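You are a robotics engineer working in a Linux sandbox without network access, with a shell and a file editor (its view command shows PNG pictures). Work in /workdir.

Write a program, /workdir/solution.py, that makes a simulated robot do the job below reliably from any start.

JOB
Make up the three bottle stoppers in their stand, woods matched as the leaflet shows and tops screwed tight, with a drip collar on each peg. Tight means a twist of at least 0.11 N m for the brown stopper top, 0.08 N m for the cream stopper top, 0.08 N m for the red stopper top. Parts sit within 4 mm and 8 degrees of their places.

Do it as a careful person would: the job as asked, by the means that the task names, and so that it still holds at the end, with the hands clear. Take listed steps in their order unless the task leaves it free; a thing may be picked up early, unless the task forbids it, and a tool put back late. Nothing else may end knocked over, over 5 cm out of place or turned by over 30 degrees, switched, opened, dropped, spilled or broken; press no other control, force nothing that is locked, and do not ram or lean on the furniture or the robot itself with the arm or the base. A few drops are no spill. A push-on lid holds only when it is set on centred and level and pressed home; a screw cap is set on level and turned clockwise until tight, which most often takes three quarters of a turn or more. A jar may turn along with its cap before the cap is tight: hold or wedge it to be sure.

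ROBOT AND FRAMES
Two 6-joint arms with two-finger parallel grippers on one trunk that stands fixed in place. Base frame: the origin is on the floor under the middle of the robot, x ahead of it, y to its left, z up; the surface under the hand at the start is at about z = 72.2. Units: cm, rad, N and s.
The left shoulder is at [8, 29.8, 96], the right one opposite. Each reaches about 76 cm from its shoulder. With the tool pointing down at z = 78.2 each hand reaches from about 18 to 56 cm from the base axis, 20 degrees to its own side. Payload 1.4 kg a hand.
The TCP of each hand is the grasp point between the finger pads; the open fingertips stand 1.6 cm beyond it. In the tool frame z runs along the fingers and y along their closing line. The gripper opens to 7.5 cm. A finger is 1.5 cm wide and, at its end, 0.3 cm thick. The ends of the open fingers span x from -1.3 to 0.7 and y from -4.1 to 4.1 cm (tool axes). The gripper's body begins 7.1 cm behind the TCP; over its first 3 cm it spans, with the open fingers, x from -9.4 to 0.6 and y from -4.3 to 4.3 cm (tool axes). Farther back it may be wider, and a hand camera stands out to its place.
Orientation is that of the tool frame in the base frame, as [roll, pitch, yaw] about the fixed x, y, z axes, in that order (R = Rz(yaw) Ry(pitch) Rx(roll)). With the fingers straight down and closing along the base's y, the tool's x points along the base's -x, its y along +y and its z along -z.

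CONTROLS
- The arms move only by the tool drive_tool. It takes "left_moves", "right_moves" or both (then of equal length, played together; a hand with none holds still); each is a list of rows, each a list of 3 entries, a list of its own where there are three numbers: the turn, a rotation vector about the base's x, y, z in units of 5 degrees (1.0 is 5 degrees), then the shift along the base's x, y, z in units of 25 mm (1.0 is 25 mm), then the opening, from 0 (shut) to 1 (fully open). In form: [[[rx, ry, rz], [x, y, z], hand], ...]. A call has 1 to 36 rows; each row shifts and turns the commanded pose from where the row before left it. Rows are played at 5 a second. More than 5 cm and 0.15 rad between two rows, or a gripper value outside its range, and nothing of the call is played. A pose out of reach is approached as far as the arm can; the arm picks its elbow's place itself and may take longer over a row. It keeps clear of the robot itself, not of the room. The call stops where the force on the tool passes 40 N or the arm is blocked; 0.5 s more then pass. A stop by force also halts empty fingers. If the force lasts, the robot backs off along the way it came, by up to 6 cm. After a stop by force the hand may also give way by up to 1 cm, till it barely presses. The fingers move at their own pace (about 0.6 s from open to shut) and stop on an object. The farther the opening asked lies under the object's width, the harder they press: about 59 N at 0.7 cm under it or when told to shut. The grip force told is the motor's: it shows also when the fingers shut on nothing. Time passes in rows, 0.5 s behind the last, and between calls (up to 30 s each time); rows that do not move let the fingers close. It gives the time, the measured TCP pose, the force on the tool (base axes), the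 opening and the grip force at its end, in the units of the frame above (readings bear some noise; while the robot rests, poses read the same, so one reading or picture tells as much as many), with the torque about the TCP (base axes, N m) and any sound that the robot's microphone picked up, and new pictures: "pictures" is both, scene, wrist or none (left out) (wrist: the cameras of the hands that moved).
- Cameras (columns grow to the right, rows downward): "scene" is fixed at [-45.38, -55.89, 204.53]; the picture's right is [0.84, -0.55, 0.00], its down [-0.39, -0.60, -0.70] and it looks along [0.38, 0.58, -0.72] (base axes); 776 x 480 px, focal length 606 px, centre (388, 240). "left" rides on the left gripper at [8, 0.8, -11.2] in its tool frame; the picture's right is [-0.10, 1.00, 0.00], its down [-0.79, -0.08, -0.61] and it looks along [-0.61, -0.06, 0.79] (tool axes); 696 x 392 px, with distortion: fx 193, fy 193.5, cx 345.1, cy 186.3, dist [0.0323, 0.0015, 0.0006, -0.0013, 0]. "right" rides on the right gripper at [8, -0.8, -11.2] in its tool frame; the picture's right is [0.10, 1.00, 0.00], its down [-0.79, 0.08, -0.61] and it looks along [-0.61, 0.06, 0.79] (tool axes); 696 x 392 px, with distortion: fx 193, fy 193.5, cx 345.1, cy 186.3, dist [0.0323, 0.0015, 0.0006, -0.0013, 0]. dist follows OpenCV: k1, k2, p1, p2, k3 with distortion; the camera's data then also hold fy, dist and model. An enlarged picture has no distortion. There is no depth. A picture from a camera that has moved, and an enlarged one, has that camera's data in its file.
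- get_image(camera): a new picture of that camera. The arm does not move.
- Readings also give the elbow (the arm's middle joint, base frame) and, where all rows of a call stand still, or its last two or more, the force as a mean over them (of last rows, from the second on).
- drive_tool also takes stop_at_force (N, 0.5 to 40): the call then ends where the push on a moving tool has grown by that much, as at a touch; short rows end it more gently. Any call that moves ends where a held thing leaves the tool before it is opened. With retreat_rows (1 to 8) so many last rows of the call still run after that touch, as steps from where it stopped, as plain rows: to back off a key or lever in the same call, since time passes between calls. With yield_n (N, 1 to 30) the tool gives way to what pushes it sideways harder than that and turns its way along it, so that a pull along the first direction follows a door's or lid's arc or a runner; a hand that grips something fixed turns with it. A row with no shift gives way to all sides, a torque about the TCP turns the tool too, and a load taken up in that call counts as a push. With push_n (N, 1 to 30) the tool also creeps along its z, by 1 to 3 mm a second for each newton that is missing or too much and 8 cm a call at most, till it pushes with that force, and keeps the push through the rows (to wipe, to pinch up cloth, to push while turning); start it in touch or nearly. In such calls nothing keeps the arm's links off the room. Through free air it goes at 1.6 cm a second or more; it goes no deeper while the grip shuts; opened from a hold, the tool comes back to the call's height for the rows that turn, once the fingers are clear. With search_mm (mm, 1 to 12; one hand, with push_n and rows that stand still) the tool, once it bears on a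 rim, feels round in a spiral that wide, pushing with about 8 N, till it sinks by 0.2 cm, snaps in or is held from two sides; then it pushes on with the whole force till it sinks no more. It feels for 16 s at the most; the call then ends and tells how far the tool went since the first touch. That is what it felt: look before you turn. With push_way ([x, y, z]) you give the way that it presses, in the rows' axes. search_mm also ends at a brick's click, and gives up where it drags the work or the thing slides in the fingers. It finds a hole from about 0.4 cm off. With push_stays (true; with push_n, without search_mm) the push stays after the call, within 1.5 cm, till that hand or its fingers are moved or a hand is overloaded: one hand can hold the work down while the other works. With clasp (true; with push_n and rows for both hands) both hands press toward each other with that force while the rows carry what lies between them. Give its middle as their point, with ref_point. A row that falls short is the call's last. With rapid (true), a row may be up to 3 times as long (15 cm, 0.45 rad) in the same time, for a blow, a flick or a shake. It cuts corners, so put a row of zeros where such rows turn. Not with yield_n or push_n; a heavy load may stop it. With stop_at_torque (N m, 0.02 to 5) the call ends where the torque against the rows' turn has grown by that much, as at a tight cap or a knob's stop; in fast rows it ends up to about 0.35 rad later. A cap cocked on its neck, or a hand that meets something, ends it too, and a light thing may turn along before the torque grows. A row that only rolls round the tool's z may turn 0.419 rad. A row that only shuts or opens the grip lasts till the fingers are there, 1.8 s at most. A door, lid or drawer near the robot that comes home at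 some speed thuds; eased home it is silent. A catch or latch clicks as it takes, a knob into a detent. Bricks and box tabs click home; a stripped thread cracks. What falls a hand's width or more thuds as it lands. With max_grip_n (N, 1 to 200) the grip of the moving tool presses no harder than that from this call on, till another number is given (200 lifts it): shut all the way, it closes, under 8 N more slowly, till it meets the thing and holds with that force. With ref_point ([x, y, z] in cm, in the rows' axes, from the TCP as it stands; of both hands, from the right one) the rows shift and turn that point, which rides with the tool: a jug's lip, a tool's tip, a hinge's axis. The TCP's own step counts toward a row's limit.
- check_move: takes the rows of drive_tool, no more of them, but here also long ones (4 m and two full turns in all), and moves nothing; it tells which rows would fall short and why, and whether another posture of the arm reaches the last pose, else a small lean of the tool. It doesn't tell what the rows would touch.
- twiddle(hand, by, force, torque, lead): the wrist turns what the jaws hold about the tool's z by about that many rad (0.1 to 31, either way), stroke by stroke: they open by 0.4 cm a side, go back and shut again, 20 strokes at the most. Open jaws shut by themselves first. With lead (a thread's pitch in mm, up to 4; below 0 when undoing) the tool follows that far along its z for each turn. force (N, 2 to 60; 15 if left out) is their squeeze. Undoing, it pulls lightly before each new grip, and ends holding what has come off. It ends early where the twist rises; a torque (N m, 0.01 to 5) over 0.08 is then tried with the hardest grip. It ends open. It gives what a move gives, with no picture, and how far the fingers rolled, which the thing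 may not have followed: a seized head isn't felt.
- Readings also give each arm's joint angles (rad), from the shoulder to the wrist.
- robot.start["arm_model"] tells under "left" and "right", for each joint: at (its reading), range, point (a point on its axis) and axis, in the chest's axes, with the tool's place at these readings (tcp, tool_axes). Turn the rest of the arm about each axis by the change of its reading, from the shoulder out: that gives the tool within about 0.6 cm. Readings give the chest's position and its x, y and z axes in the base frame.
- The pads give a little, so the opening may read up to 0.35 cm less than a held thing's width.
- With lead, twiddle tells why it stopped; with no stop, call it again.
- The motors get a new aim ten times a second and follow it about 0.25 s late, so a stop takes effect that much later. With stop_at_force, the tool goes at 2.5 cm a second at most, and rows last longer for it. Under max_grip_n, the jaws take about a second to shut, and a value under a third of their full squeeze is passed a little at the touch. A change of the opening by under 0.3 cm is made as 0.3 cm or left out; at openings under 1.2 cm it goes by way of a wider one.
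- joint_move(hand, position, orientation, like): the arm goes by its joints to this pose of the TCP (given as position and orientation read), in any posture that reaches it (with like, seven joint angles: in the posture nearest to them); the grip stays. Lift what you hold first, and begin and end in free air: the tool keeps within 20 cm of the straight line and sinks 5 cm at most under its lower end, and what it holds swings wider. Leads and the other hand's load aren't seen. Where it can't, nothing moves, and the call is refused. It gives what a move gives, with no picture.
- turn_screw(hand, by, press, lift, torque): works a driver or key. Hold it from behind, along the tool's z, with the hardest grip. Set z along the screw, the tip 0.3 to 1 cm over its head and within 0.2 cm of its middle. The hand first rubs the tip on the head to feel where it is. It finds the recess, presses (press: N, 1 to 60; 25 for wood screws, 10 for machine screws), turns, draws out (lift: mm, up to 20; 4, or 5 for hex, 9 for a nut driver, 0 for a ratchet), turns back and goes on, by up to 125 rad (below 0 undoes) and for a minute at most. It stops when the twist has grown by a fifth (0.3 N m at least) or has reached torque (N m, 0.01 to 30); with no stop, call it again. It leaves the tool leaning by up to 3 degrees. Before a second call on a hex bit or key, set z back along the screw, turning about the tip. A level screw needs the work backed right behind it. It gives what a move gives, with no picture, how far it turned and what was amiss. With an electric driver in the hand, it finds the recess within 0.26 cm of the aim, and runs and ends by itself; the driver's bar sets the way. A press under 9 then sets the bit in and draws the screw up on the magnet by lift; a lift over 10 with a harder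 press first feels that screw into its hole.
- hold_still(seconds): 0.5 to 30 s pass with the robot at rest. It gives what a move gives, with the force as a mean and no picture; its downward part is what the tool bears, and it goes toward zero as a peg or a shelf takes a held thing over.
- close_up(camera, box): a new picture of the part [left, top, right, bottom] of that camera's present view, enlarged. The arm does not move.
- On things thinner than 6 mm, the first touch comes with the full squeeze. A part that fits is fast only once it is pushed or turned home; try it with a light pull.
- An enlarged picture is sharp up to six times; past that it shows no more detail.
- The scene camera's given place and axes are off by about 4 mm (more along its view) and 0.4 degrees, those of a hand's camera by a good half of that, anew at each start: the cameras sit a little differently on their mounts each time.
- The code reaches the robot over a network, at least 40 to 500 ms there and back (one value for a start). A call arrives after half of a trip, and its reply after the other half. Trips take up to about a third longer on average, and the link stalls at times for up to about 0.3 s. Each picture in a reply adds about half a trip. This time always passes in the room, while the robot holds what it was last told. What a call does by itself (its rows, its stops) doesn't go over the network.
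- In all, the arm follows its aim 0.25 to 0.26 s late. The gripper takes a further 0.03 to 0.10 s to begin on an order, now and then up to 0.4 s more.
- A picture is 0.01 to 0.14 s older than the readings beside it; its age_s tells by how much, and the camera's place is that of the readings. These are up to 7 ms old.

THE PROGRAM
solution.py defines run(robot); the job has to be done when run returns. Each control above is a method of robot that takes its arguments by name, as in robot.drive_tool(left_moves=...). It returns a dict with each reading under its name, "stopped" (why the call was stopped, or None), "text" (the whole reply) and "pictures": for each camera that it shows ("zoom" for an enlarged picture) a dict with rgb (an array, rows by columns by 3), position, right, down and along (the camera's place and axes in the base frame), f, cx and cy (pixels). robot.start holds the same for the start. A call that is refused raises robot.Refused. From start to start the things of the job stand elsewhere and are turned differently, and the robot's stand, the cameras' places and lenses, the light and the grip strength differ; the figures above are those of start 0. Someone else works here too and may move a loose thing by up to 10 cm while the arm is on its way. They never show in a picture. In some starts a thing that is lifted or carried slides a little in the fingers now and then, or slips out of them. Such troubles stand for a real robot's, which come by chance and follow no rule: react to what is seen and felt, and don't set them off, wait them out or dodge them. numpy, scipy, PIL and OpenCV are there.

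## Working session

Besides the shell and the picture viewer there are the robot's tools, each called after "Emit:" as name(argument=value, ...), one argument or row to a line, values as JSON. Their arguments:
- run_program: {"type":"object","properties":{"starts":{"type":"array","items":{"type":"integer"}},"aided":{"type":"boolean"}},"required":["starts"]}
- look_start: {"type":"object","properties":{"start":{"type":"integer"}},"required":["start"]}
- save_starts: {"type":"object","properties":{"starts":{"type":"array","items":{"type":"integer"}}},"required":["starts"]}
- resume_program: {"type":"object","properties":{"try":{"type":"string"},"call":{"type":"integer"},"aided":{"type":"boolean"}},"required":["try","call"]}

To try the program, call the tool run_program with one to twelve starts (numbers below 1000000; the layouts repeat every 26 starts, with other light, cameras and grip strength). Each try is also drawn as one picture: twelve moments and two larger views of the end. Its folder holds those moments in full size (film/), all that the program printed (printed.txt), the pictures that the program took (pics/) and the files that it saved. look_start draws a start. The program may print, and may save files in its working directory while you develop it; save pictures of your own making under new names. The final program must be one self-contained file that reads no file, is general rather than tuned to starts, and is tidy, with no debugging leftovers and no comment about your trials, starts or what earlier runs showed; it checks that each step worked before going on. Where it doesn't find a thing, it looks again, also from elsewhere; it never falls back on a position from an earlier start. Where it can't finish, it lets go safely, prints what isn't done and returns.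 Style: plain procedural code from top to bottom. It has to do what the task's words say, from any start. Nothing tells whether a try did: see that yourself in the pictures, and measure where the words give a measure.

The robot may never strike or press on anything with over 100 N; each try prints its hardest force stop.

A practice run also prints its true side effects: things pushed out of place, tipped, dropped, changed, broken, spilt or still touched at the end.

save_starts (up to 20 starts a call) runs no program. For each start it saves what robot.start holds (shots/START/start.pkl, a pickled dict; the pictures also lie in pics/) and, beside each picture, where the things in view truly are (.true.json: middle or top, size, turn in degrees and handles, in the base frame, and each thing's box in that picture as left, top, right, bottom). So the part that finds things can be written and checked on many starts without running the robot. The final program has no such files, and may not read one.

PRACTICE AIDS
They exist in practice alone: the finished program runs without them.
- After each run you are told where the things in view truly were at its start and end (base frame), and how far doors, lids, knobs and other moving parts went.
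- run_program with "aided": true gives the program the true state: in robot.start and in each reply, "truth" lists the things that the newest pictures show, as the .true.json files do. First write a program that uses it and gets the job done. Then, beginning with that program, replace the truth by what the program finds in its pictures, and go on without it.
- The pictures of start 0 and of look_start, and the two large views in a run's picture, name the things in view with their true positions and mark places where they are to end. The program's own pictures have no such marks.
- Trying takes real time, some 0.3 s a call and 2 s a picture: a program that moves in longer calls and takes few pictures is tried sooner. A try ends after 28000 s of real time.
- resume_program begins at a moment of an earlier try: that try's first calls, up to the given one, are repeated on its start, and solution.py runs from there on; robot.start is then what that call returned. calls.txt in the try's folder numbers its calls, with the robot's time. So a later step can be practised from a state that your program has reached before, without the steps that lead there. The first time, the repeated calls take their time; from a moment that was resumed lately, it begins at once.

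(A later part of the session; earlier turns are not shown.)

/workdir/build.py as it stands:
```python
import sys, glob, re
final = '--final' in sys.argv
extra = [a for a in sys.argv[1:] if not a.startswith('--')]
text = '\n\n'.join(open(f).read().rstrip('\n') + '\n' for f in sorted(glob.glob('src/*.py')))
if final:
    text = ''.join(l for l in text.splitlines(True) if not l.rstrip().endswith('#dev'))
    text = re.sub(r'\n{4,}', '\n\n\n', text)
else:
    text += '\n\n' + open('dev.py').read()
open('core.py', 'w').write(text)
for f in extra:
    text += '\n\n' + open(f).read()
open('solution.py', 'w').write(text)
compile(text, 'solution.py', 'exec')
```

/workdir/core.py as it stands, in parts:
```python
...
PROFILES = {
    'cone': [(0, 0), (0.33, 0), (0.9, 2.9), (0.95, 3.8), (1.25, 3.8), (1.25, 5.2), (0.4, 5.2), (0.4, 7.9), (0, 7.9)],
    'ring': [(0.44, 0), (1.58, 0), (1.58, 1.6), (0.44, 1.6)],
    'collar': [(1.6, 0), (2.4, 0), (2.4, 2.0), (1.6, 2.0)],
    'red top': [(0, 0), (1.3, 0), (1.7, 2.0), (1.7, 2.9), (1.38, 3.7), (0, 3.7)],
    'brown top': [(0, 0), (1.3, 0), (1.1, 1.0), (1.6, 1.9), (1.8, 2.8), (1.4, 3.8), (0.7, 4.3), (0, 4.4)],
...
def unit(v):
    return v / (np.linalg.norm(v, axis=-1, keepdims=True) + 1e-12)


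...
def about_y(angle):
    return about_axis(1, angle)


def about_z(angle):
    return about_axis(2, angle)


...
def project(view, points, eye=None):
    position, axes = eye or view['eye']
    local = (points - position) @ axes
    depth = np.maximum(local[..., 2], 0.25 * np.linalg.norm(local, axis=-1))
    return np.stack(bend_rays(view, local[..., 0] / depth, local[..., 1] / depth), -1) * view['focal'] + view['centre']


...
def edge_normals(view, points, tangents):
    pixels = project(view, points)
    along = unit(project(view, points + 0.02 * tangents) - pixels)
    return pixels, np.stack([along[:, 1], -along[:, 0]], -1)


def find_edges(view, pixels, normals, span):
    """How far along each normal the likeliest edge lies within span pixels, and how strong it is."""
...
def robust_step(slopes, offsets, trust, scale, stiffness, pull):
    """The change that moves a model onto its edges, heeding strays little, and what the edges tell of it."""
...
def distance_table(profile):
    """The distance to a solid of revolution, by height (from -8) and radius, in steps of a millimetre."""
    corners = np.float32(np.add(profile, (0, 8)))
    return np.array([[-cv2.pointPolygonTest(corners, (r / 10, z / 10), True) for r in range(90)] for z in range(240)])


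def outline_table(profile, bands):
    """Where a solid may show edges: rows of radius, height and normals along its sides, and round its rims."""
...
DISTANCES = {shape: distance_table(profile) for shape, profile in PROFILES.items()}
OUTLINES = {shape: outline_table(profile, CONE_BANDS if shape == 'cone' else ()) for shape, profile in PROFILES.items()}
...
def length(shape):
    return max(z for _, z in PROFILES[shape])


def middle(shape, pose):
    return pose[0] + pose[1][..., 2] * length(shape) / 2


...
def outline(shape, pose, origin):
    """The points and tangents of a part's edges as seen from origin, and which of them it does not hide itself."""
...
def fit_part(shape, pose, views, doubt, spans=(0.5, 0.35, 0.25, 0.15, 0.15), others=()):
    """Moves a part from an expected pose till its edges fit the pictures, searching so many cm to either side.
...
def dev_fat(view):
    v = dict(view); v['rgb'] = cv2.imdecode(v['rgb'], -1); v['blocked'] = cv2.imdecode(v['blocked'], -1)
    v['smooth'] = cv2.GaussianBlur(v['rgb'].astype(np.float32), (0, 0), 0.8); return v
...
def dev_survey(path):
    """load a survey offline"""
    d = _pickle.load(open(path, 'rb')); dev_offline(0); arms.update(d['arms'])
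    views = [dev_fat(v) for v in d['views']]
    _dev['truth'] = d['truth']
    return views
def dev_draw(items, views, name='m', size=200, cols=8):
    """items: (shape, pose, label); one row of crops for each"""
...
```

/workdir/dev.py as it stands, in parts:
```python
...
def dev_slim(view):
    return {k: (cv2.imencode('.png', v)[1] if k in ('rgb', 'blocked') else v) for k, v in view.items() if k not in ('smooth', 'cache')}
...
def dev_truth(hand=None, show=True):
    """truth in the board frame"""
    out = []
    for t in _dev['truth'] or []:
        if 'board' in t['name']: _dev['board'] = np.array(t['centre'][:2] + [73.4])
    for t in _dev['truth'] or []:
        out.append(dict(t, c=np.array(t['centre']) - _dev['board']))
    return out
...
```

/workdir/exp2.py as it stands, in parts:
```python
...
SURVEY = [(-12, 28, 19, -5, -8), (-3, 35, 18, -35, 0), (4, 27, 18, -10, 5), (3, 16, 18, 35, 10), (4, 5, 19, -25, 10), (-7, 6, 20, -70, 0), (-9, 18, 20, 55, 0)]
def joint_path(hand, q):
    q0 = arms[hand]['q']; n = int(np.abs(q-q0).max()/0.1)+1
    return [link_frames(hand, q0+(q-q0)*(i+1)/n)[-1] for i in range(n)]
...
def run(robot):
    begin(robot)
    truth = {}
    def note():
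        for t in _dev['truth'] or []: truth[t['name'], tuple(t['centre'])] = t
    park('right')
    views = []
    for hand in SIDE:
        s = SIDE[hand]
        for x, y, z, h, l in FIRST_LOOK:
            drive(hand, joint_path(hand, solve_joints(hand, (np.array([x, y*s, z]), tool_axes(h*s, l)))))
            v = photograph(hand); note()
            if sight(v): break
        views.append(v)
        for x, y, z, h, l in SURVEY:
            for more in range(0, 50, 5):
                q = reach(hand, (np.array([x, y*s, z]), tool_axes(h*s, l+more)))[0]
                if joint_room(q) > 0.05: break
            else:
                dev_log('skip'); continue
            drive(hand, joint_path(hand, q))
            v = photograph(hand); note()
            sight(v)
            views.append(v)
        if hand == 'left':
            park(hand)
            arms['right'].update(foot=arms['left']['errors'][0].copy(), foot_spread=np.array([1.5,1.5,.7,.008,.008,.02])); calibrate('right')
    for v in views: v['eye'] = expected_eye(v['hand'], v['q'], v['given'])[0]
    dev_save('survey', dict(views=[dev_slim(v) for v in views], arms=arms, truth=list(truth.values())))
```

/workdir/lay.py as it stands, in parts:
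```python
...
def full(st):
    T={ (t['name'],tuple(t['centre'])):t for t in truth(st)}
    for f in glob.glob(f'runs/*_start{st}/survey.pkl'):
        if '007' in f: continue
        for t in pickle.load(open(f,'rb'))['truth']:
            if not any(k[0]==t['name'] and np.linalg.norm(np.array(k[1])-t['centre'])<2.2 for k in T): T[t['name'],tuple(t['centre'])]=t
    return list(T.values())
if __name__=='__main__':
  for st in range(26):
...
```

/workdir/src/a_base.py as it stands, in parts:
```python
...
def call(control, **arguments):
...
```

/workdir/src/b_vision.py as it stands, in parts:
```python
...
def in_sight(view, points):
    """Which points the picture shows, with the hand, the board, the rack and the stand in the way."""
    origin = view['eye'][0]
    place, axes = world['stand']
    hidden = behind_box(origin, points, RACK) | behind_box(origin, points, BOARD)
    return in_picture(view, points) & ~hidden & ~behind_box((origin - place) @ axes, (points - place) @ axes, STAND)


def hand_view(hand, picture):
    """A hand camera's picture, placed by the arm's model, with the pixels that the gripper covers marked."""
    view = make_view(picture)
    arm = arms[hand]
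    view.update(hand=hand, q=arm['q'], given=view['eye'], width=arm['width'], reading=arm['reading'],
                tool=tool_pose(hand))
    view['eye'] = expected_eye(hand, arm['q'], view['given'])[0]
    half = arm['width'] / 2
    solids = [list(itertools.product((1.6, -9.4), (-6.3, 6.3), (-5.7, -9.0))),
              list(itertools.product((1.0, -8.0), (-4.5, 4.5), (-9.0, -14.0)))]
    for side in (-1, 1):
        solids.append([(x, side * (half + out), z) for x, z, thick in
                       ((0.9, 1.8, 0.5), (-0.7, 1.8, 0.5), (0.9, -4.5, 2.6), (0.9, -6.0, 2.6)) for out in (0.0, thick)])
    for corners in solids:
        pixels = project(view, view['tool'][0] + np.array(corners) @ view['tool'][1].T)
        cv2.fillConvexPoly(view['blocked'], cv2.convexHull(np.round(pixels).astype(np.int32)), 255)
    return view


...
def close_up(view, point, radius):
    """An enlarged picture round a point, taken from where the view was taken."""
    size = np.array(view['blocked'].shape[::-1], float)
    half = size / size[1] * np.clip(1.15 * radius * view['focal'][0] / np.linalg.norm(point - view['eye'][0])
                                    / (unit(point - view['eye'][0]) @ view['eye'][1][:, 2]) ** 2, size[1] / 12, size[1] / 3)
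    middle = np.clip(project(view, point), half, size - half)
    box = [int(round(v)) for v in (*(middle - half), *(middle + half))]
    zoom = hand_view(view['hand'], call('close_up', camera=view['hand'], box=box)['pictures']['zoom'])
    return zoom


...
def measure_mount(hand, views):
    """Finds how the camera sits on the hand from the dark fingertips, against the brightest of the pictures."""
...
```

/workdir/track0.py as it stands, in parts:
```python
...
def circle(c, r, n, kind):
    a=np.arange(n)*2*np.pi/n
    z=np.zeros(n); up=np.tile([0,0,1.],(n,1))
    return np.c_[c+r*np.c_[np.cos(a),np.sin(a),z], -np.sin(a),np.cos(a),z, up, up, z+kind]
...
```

View /workdir/v/m.png

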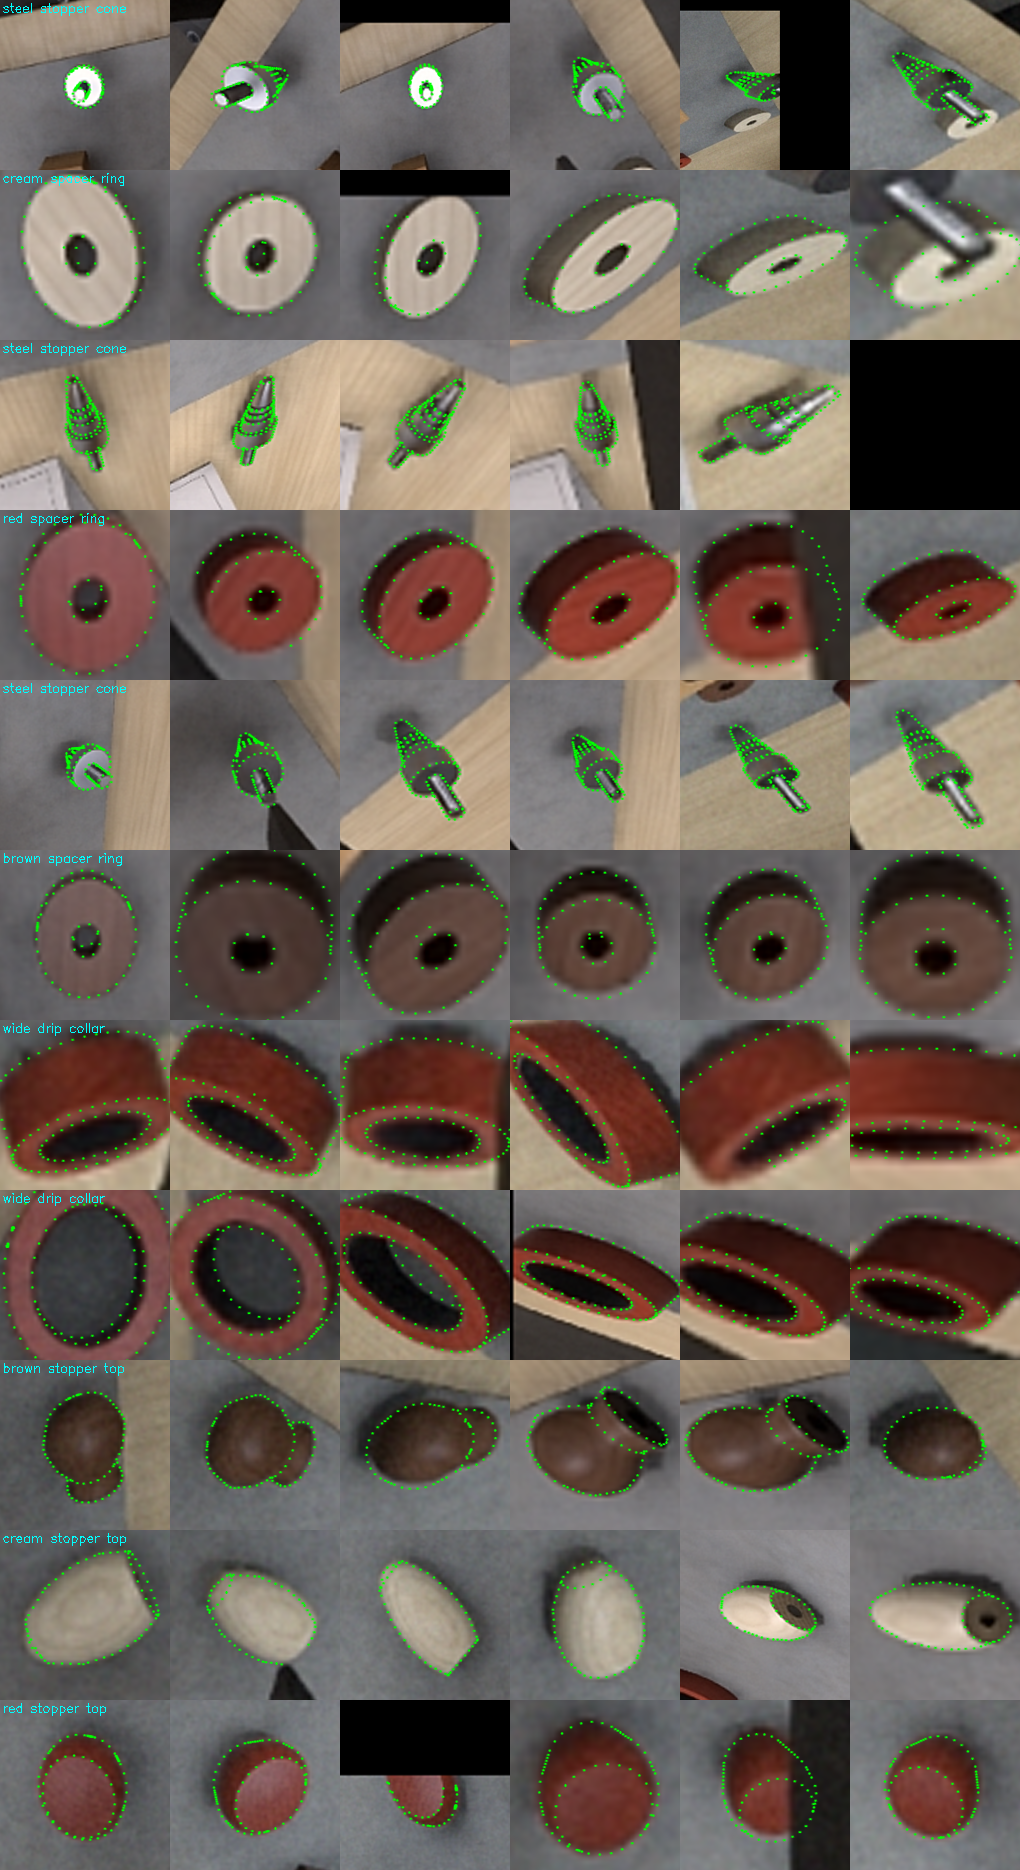

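```bash
cd /workdir; python - <<'E'
s=open('src/b_vision.py').read()
s=s.replace("""                       ((0.9, 1.8, 0.5), (-0.7, 1.8, 0.5), (0.9, -4.5, 2.6), (0.9, -6.0, 2.6)) for out in (0.0, thick)])""",
"""                       ((0.9, 1.8, 0.5), (-0.7, 1.8, 0.5), (0.9, -4.5, 2.6), (0.9, -6.0, 2.6), (-9.4, -4.2, 1.0))
                       for out in (-0.05, thick)])""")
s=s.replace("""    zoom = hand_view(view['hand'], call('close_up', camera=view['hand'], box=box)['pictures']['zoom'])
    return zoom""","""    return hand_view(view['hand'], call('close_up', camera=view['hand'], box=box)['pictures']['zoom'])""")
open('src/b_vision.py','w').write(s)
s=open('exp2.py').read()
s=s.replace("def joint_path(hand, q):","def jp(hand, q):").replace("joint_path(","jp(")
s=s.replace("""            views.append(v)
        if hand""","""            views.append(v)
            seen = set()
            for t in sorted(dev_truth(), key=lambda t: np.linalg.norm(t['c']-v['eye'][0])):
                if t['name'].split()[-1] in ('cone','ring','top','collar') and t['name'] not in seen and np.linalg.norm(t['c']-v['eye'][0]) < 42 and in_sight(v, t['c'][None]+1.5*np.vstack([np.eye(3), -np.eye(3)[:2]])).all():
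                    seen.add(t['name']); zooms.append(close_up(v, t['c'], 4 if 'cone' in t['name'] else 2.8))
        measure_mount(hand, [v for v in views if v['hand'] == hand])
        if hand""")
s=s.replace("    views = []\n","    views = []; zooms = []\n").replace("for v in views: v['eye']","for v in views+zooms: v['eye']").replace("arms=arms,","zooms=[dev_slim(v) for v in zooms], arms=arms,")
open('exp7.py','w').write(s)
E
python build.py exp7.py
```

```text
(no output)
```

Emit:
run_program(
  starts=[5,7,13,16],
  aided=true,
)

```text
start 5: the program ran to its end; ended at 64 s after 70 calls; force stops 0; side effects: none; picture: runs/017_start5/film.png
truly, at the start (base frame, cm): steel stopper cone middle [56.6, 18.6, 77.3], turned 104.0 degrees; cream spacer ring middle [38.9, 35.2, 74.2], turned 58.0 degrees; steel stopper cone middle [53.7, 35.0, 77.3], turned 63.0 degrees; red spacer ring middle [27.4, 34.8, 74.2], turned -54.0 degrees; steel stopper cone middle [42.9, 25.9, 77.3], turned 171.0 degrees; brown spacer ring middle [56.4, 23.9, 74.2], turned 175.0 degrees; wide drip collar middle [31.6, -39.4, 74.4], turned -85.0 degrees; wide drip collar middle [27.3, -8.8, 74.4], turned 179.0 degrees; brown stopper top middle [35.9, -3.2, 75.1], turned 10.0 degrees; cream stopper top middle [45.1, -33.0, 75.1], turned 113.0 degrees; red stopper top middle [56.6, -13.6, 75.2], turned 156.0 degrees; stopper parts board middle [42.5, -1.0, 74.8], turned -90.0 degrees; walnut stopper stand middle [48.5, -1.0, 76.7], turned -90.0 degrees
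truly, at the end (base frame, cm): steel stopper cone middle [56.6, 18.6, 77.3], turned 104.0 degrees; cream spacer ring middle [38.9, 35.2, 74.2], turned 58.0 degrees; steel stopper cone middle [53.7, 35.0, 77.3], turned 63.0 degrees; red spacer ring middle [27.4, 34.8, 74.2], turned -54.0 degrees; steel stopper cone middle [42.9, 25.9, 77.3], turned 171.0 degrees; brown spacer ring middle [56.4, 23.9, 74.2], turned 175.0 degrees; wide drip collar middle [31.6, -39.4, 74.4], turned -85.0 degrees; wide drip collar middle [27.3, -8.8, 74.4], turned 179.0 degrees; brown stopper top middle [35.9, -3.2, 75.1], turned 10.0 degrees; cream stopper top middle [45.1, -33.0, 75.1], turned 113.0 degrees; red stopper top middle [56.6, -13.6, 75.2], turned 156.0 degrees; walnut stopper stand middle [48.5, -1.0, 76.7], turned -90.0 degrees; stopper parts board middle [42.5, -1.0, 74.8], turned -90.0 degrees

start 7: the program ran to its end; ended at 60 s after 63 calls; force stops 0; side effects: none; picture: runs/017_start7/film.png
truly, at the start (base frame, cm): steel stopper cone middle [31.4, 27.1, 77.3], turned 143.0 degrees; cream spacer ring middle [34.3, 32.5, 74.2], turned 46.0 degrees; steel stopper cone middle [56.1, 33.8, 77.3], turned 8.0 degrees; red spacer ring middle [53.0, 26.4, 74.2], turned 146.0 degrees; steel stopper cone middle [29.2, 21.4, 77.3], turned -98.0 degrees; brown spacer ring middle [51.5, 37.1, 74.2], turned 77.0 degrees; wide drip collar middle [42.6, -34.7, 74.4], turned -14.0 degrees; wide drip collar middle [37.1, -3.1, 74.4], turned -172.0 degrees; brown stopper top middle [53.1, -24.7, 75.1], turned -16.0 degrees; cream stopper top middle [27.9, -21.8, 75.1], turned -37.0 degrees; red stopper top middle [29.2, -11.9, 75.2], turned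 -51.0 degrees; stopper parts board middle [42.5, -1.0, 74.8], turned -90.0 degrees; walnut stopper stand middle [48.5, -1.0, 76.7], turned -90.0 degrees
truly, at the end (base frame, cm): steel stopper cone middle [31.4, 27.1, 77.3], turned 143.0 degrees; cream spacer ring middle [34.3, 32.5, 74.2], turned 46.0 degrees; steel stopper cone middle [56.1, 33.8, 77.3], turned 8.0 degrees; red spacer ring middle [53.0, 26.4, 74.2], turned 146.0 degrees; steel stopper cone middle [29.2, 21.4, 77.3], turned -98.0 degrees; brown spacer ring middle [51.5, 37.1, 74.2], turned 77.0 degrees; wide drip collar middle [42.6, -34.7, 74.4], turned -14.0 degrees; wide drip collar middle [37.1, -3.1, 74.4], turned -172.0 degrees; brown stopper top middle [53.1, -24.7, 75.1], turned -16.0 degrees; cream stopper top middle [27.9, -21.8, 75.1], turned -37.0 degrees; red stopper top middle [29.2, -11.9, 75.2], turned -51.0 degrees; walnut stopper stand middle [48.5, -1.0, 76.7], turned -90.0 degrees; stopper parts board middle [42.5, -1.0, 74.8], turned -90.0 degrees

start 13: the program ran to its end; ended at 66 s after 69 calls; force stops 0; side effects: none; picture: runs/017_start13/film.png
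truly, at the start (base frame, cm): steel stopper cone middle [41.6, 23.4, 77.3], turned -37.0 degrees; cream spacer ring middle [46.5, 39.2, 74.2], turned -34.0 degrees; steel stopper cone middle [63.3, 39.4, 77.3], turned 112.0 degrees; red spacer ring middle [45.3, 31.9, 74.2], turned -161.0 degrees; steel stopper cone middle [62.4, 30.9, 77.3], turned 127.0 degrees; brown spacer ring middle [36.3, 28.6, 74.2], turned 106.0 degrees; wide drip collar middle [41.9, -1.7, 74.4], turned -120.0 degrees; wide drip collar middle [57.0, -30.9, 74.4], turned -156.0 degrees; brown stopper top middle [37.5, -31.9, 75.1], turned -164.0 degrees; cream stopper top middle [37.8, -23.3, 75.1], turned 76.0 degrees; red stopper top middle [42.0, -15.1, 75.2], turned -74.0 degrees
truly, at the end (base frame, cm): steel stopper cone middle [41.6, 23.4, 77.3], turned -37.0 degrees; cream spacer ring middle [46.5, 39.2, 74.2], turned -34.0 degrees; steel stopper cone middle [63.3, 39.4, 77.3], turned 112.0 degrees; red spacer ring middle [45.3, 31.9, 74.2], turned -161.0 degrees; brown spacer ring middle [36.3, 28.6, 74.2], turned 106.0 degrees; wide drip collar middle [41.9, -1.7, 74.4], turned -120.0 degrees; wide drip collar middle [57.0, -30.9, 74.4], turned -156.0 degrees; brown stopper top middle [37.5, -31.9, 75.1], turned -164.0 degrees; cream stopper top middle [37.8, -23.3, 75.1], turned 76.0 degrees; red stopper top middle [42.0, -15.1, 75.2], turned -74.0 degrees; walnut stopper stand middle [53.5, 4.0, 76.7], turned -90.0 degrees; stopper parts board middle [47.5, 4.0, 74.8], turned -90.0 degrees

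start 16: the program ran to its end; ended at 82 s after 61 calls; force stops 0; side effects: none; picture: runs/017_start16/film.png
truly, at the start (base frame, cm): steel stopper cone middle [46.9, 33.3, 77.3], turned 75.0 degrees; cream spacer ring middle [29.9, 30.8, 74.2], turned -173.0 degrees; steel stopper cone middle [52.5, 30.5, 77.3], turned -154.0 degrees; red spacer ring middle [52.2, 39.4, 74.2], turned 95.0 degrees; steel stopper cone middle [28.9, 42.9, 77.3], turned -56.0 degrees; brown spacer ring middle [31.7, 37.7, 74.2], turned -176.0 degrees; wide drip collar middle [32.5, -16.0, 74.4], turned -170.0 degrees; wide drip collar middle [56.1, -19.5, 74.4], turned -139.0 degrees; brown stopper top middle [30.8, -33.0, 75.1], turned 85.0 degrees; cream stopper top middle [29.7, -3.3, 75.1], turned 83.0 degrees; red stopper top middle [30.7, 8.9, 75.2], turned -32.0 degrees; stopper parts board middle [42.5, 4.0, 74.8], turned -90.0 degrees; walnut stopper stand middle [48.5, 4.0, 76.7], turned -90.0 degrees
truly, at the end (base frame, cm): steel stopper cone middle [46.9, 33.3, 77.3], turned 75.0 degrees; cream spacer ring middle [29.9, 30.8, 74.2], turned -173.0 degrees; steel stopper cone middle [52.5, 30.5, 77.3], turned -154.0 degrees; red spacer ring middle [52.2, 39.4, 74.2], turned 95.0 degrees; steel stopper cone middle [28.9, 42.9, 77.3], turned -56.0 degrees; brown spacer ring middle [31.7, 37.7, 74.2], turned -176.0 degrees; wide drip collar middle [32.5, -16.0, 74.4], turned -170.0 degrees; wide drip collar middle [56.1, -19.5, 74.4], turned -139.0 degrees; brown stopper top middle [30.8, -33.0, 75.1], turned 85.0 degrees; cream stopper top middle [29.7, -3.3, 75.1], turned 83.0 degrees; red stopper top middle [30.7, 8.9, 75.2], turned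 -32.0 degrees; walnut stopper stand middle [48.5, 4.0, 76.7], turned -90.0 degrees; stopper parts board middle [42.5, 4.0, 74.8], turned -90.0 degrees; stopper set leaflet middle [74.4, -2.2, 85.5], turned -93.0 degrees
```

```bash
cd /workdir; python build.py; cat > t2.py <<'E'
from core import *
import core,sys,glob,pickle
def shape_of(t):
    n=t['name'].split()
    return {'cone':'cone','ring':'ring','collar':'collar','top':n[0]+' top'}.get(n[-1])
def from_truth(t,views):
    shape=shape_of(t); best=None
    near=sorted([v for v in views if in_sight(v,t['c'][None])[0]],key=lambda v:np.linalg.norm(v['eye'][0]-t['c']))[:6]
    for h in (range(0,360,30) if t['tilt'] else [0]):
        R=about_z(np.radians(t['yaw']+h))@about_y(np.radians(t['tilt']))
        r=fit_part(shape,(t['c']-R[:,2]*length(shape)/2,R),near,np.diag([.5,.5,.3,.2,.2,.2])**2)
        if best is None or r[1]>best[1]: best=r
    return best
if __name__=='__main__':
  pts={s:[] for s in PROFILES}; items={s:[] for s in PROFILES}
  for f in sorted(glob.glob('runs/017_*/survey.pkl')):
    views=dev_survey(f); zooms=[dev_fat(v) for v in pickle.load(open(f,'rb'))['zooms']]
    for t in dev_truth():
        shape=shape_of(t)
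        if not shape: continue
        pose=from_truth(t,views)[0]
        for v in zooms:
            c=middle(shape,pose)
            if np.abs(project(v,c)-(348,196)).max()>150 or not in_sight(v,c[None])[0]: continue
            ray=unit(c-v['eye'][0])
            D=np.zeros((6,6)); D[:3,:3]=0.15**2*np.eye(3)-0.13**2*np.outer(ray,ray); D[3:,3:]=np.eye(3)*0.01**2
            p,share,n=fit_part(shape,pose,[v],D,spans=(.25,.15,.1,.1))
            items[shape].append((p,v,share))
            P,T,s=outline(shape,p,v['eye'][0]); s&=in_sight(v,P); P,T=P[s],T[s]
            px,nn=edge_normals(v,P,T)
            across=((project(v,P+1e-3*np.eye(3)[:,None])-px)*nn).sum(2).T/1e-3; sc=np.linalg.norm(across,axis=1)
            off,st=find_edges(v,px,nn,0.22*np.median(sc))
            Q=(P+(off/sc**2)[:,None]*across-p[0])@p[1]
            pts[shape].append(np.c_[np.hypot(Q[:,0],Q[:,1]),Q[:,2]][st>5])
  ims=[]
  for s in pts:
    if not pts[s]: continue
    k=110; im=np.full((int(8.6*k),int(2.8*k),3),255,np.uint8)
    xy=lambda r,z:(int(r*k*16+160),int((8.3-z)*k*16))
    for g in np.arange(0,8.3,0.5): cv2.line(im,xy(0,g),xy(2.7,g),(200,200,200),1,shift=4); cv2.putText(im,str(g),(int(2.45*k),int((8.3-g)*k)),0,.35,(0,0,0))
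    for g in np.arange(0,2.7,0.5): cv2.line(im,xy(g,0),xy(g,8.2),(200,200,200),1,shift=4)
    for r,z in np.vstack(pts[s]): cv2.circle(im,xy(r,z),8,(200,0,0),-1,shift=4)
    cv2.polylines(im,[np.array([xy(*p) for p in PROFILES[s]])],True,(0,0,255),1,shift=4)
    ims.append(im); print(s,len(items[s]),np.round(np.median([i[2] for i in items[s]]),2))
  cv2.imwrite('v/m.png',np.hstack(ims))
  rows=[]
  for s in pts:
    if not items[s]: continue
    side=sorted(items[s],key=lambda i:abs(unit(i[0][0]-i[1]['eye'][0])@i[0][1][:,2]))[:4]
    row=[]
    for p,v,_ in side:
        dev_draw([(s,p,s)],[v],name='tmp',size=400,cols=1); row.append(cv2.imread('v/tmp.png'))
    rows.append(np.hstack(row+[row[0]*0]*(4-len(row))))
  cv2.imwrite('v/m1.png',np.vstack(rows[:3])); cv2.imwrite('v/m2.png',np.vstack(rows[3:]))
E
python t2.py; grep -h mount runs/017*/log.txt
```

```text
cone 22 0.56
ring 36 0.73
collar 25 0.65
red top 14 0.62
brown top 16 0.48
cream top 14 0.46
[37 32s] mount left [-0.1   0.17 -0.01] [-0.   -0.03  0.    0.02] [-0.05  0.21 -0.11]
[69 64s] mount right [ 0.06  0.36 -0.09] [-0.02  0.23  0.02 -0.24] [ 0.02  0.19 -0.13]
[33 41s] mount left [0.1  0.27 0.05] [ 0.    0.05 -0.   -0.04] [ 0.09  0.28 -0.18]
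[61 81s] mount right [-0.08 -0.13  0.29] [ 0.01 -0.06 -0.01  0.06] [-0.22 -0.11 -0.21]
[37 32s] mount left [-0.05 -0.1   0.01] [ 0.01  0.1  -0.01 -0.1 ] [-0.08 -0.06 -0.17]
[70 63s] mount right [-0.21 -0.19  0.16] [ 0.   -0.03 -0.    0.04] [-0.21 -0.17 -0.1 ]
[29 28s] mount left [ 0.19 -0.06  0.01] [ 0.01  0.07 -0.01 -0.06] [-0.   -0.01 -0.26]
[63 59s] mount right [-0.1  -0.04 -0.09] [-0.    0.02  0.   -0.02] [-0.17 -0.09 -0.22]
```

View /workdir/v/m.png

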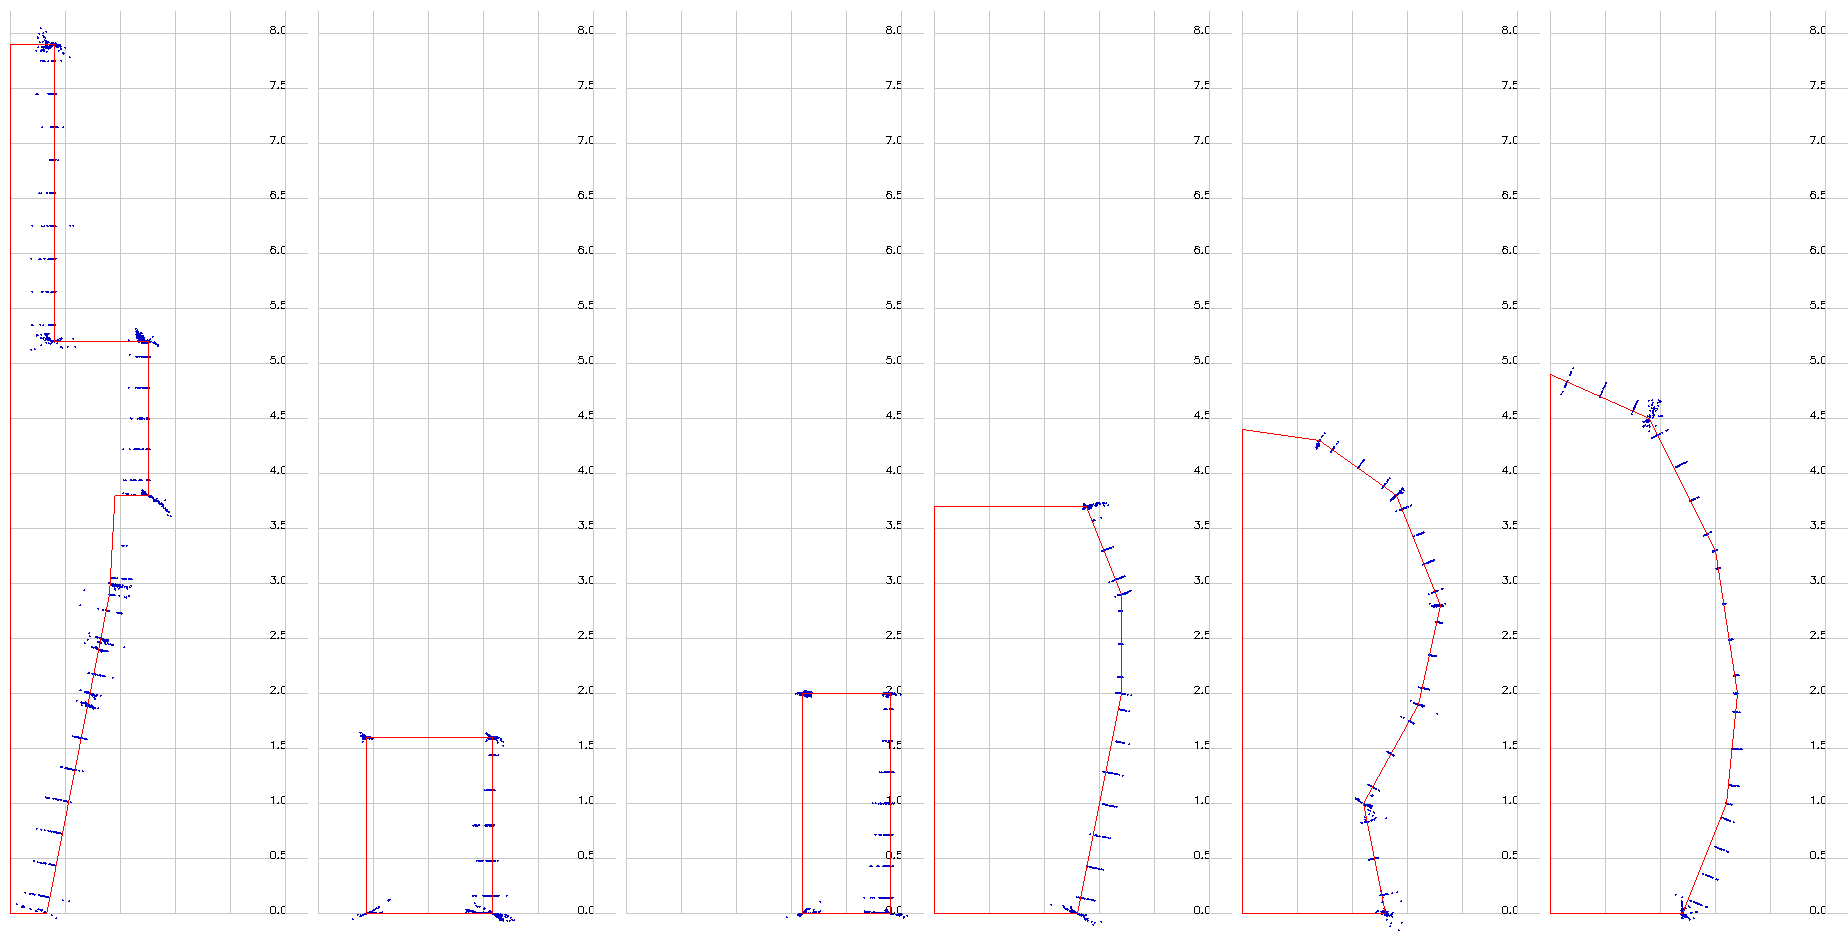

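View /workdir/v/m2.png

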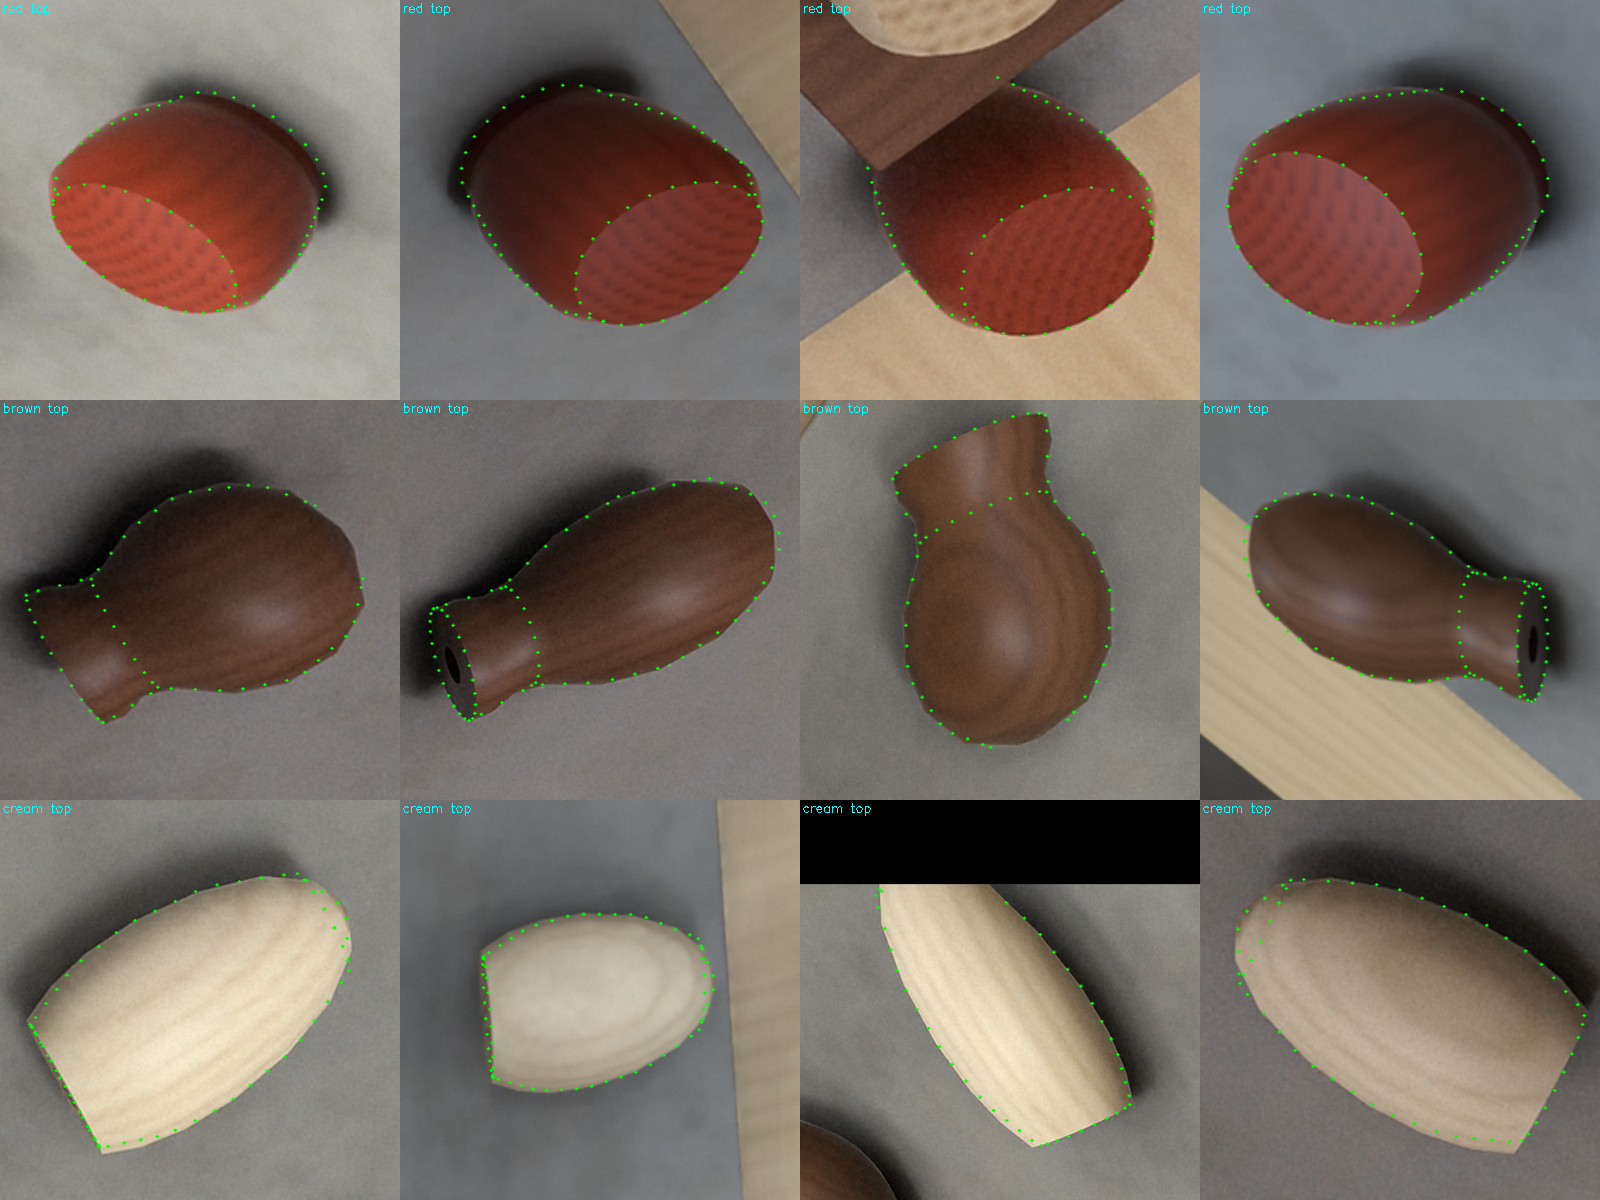

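```bash
cd /workdir; cat > t3.py <<'E'
from t2 import *
import json
G={'cone': [(0,0),(0.25,0),(0.98,3.0),(1.0,3.8),(1.22,3.8),(1.22,5.2),(0.37,5.2),(0.37,7.9),(0,7.9)],
 'ring': PROFILES['ring'],'collar':[(1.63,0),(2.38,0),(2.38,2),(1.63,2)],
 'red top':[(0,1.5),(0.4,1.5),(0.4,0),(1.3,0),(1.3,0.35),(1.55,0.7),(1.68,1.4),(1.72,2.1),(1.68,2.8),(1.56,3.4),(1.38,3.7),(0,3.7)],
 'brown top':[(0,1.5),(0.4,1.5),(0.4,0),(1.28,0),(1.23,0.3),(1.14,0.7),(1.17,1.1),(1.4,1.5),(1.68,2.1),(1.78,2.75),(1.68,3.35),(1.35,3.9),(0.75,4.3),(0,4.4)],
 'cream top':[(0,1.5),(0.4,1.5),(0.4,0),(1.27,0),(1.52,0.55),(1.67,1.3),(1.69,2.1),(1.58,2.9),(1.37,3.7),(1.05,4.35),(0.6,4.78),(0,4.9)]}
def setp(s,p):
    PROFILES[s]=[tuple(x) for x in p]; DISTANCES[s]=distance_table(PROFILES[s]); OUTLINES[s]=outline_table(PROFILES[s],core.CONE_BANDS if s=='cone' else ())
for s in G: setp(s,G[s])
items={s:[] for s in G}
for f in sorted(glob.glob('runs/017_*/survey.pkl'))+['runs/016_start22/survey.pkl','runs/016_start23/survey.pkl']:
    views=dev_survey(f); zooms=[dev_fat(v) for v in pickle.load(open(f,'rb')).get('zooms',[])]
    for t in dev_truth():
        shape=shape_of(t)
        if not shape or (not zooms and shape!='red top'): continue
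        pose=from_truth(t,views)[0]; c=middle(shape,pose)
        for v in zooms or views:
            if (zooms and np.abs(project(v,c)-(348,196)).max()>150) or not in_sight(v,c[None])[0] or np.linalg.norm(c-v['eye'][0])>42: continue
            items[shape].append([pose,v,pose])
def load(f):
    j=json.load(open(f+'.json')); j['rgb']=cv2.imread(f+'.png')[...,::-1].copy(); return j
print(open('runs/004_start5/pics/016_zoom.json').read()[:600])
for s in G:
    V=np.array(G[s],float); n=len(V)
    for it in range(6):
        A=[];b=[];sh=[]
        for item in items[s]:
            pose,v,p=item; ray=unit(middle(s,pose)-v['eye'][0])
            D=np.zeros((6,6)); D[:3,:3]=0.15**2*np.eye(3)-0.148**2*np.outer(ray,ray); D[3:,3:]=np.eye(3)*0.015**2
            p,share,_=fit_part(s,pose,[v],D,spans=(.25,.15,.1)); item[2]=p; sh.append(share)
            P,T,ok=outline(s,p,v['eye'][0]); ok&=in_sight(v,P); P,T=P[ok],T[ok]
            if len(P)<8: continue
            px,nn=edge_normals(v,P,T)
            across=((project(v,P+1e-3*np.eye(3)[:,None])-px)*nn).sum(2).T/1e-3; sc=np.linalg.norm(across,axis=1)
            off,st=find_edges(v,px,nn,max(1.5,(0.18 if it<2 else 0.1)*np.median(sc)))
            Q=(P-p[0])@p[1]; N=unit(across)@p[1]; rz=np.c_[np.hypot(Q[:,0],Q[:,1]),Q[:,2]]
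            nr=(N[:,:2]*unit(Q[:,:2])).sum(1); nz=N[:,2]
            S=np.roll(V,-1,0)-V; t=np.clip(((rz[:,None]-V)*S).sum(2)/(S*S).sum(1),0,1)
            k=np.linalg.norm(rz[:,None]-V-t[...,None]*S,axis=2).argmin(1); t=t[np.arange(len(k)),k]
            M=np.zeros((len(k),n,2)); i=np.arange(len(k))
            M[i,k]+=(1-t)[:,None]*np.c_[nr,nz]; M[i,(k+1)%n]+=t[:,None]*np.c_[nr,nz]
            use=st>5
            if s=='cone': use&=np.abs(N[:,2])<0.45
            A.append(M.reshape(len(k),-1)[use]); b.append((off/sc)[use])
        A=np.vstack(A); b=np.concatenate(b)
        K=np.tile([3.,30.],(n,1)); K[V[:,0]==0,0]=1e6; K[(V[:,1]==0)|(V[:,1]==V[:,1].max()),1]=1e6
        if s in('cone','ring','collar'): K[:,1]=1e6
        d,_,_=robust_step(A,b,np.ones(len(b)),0.03,np.diag(K.ravel()),(np.array(G[s])-V).ravel())
        V=V+d.reshape(n,2); V[np.abs(V)<1e-3]=0; setp(s,V)
    print(s,round(np.median(sh),2),[(round(float(r),3),round(float(z),2)) for r,z in V])
rows=[]
for s in G:
    side=sorted(items[s],key=lambda i:abs(unit(i[2][0]-i[1]['eye'][0])@i[2][1][:,2]))[:4]
    row=[]
    for _,v,p in side:
        dev_draw([(s,p,s)],[v],name='tmp',size=400,cols=1); row.append(cv2.imread('v/tmp.png'))
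    rows.append(np.hstack(row+[row[0]*0]*(4-len(row))))
cv2.imwrite('v/m1.png',np.vstack(rows[:3])); cv2.imwrite('v/m2.png',np.vstack(rows[3:]))
E
python t3.py
```

```text
{"position": [0.72, -121.06, 126.18], "right": [0.9577, -0.2878, 0.0], "down": [-0.0929, -0.309, -0.9465], "along": [0.2724, 0.9065, -0.3227], "f": 7193.4, "cx": -866.5, "cy": -305.5, "age_s": 0.083}
cone 0.6 [(0.0, 0.0), (0.225, 0.0), (0.967, 3.0), (1.008, 3.8), (1.243, 3.8), (1.21, 5.2), (0.381, 5.2), (0.391, 7.9), (0.0, 7.9)]
ring 0.77 [(0.454, 0.0), (1.568, 0.0), (1.584, 1.6), (0.432, 1.6)]
collar 0.8 [(1.621, 0.0), (2.358, 0.0), (2.383, 2.0), (1.631, 2.0)]
red top 0.7 [(0.0, 1.5), (0.397, 1.5), (0.401, 0.0), (1.27, 0.0), (1.345, 0.35), (1.516, 0.7), (1.654, 1.4), (1.695, 2.1), (1.705, 2.8), (1.546, 3.4), (1.399, 3.69), (0.0, 3.7)]
brown top 0.73 [(0.0, 1.5), (0.4, 1.5), (0.397, 0.0), (1.29, 0.0), (1.288, 0.3), (1.128, 0.7), (1.165, 1.1), (1.389, 1.5), (1.701, 2.1), (1.787, 2.75), (1.674, 3.35), (1.323, 3.9), (0.713, 4.29), (0.0, 4.4)]
cream top 0.76 [(0.0, 1.5), (0.4, 1.5), (0.409, 0.0), (1.3, 0.0), (1.555, 0.55), (1.69, 1.3), (1.696, 2.1), (1.577, 2.9), (1.345, 3.7), (1.011, 4.35), (0.583, 4.78), (0.0, 4.9)]
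```

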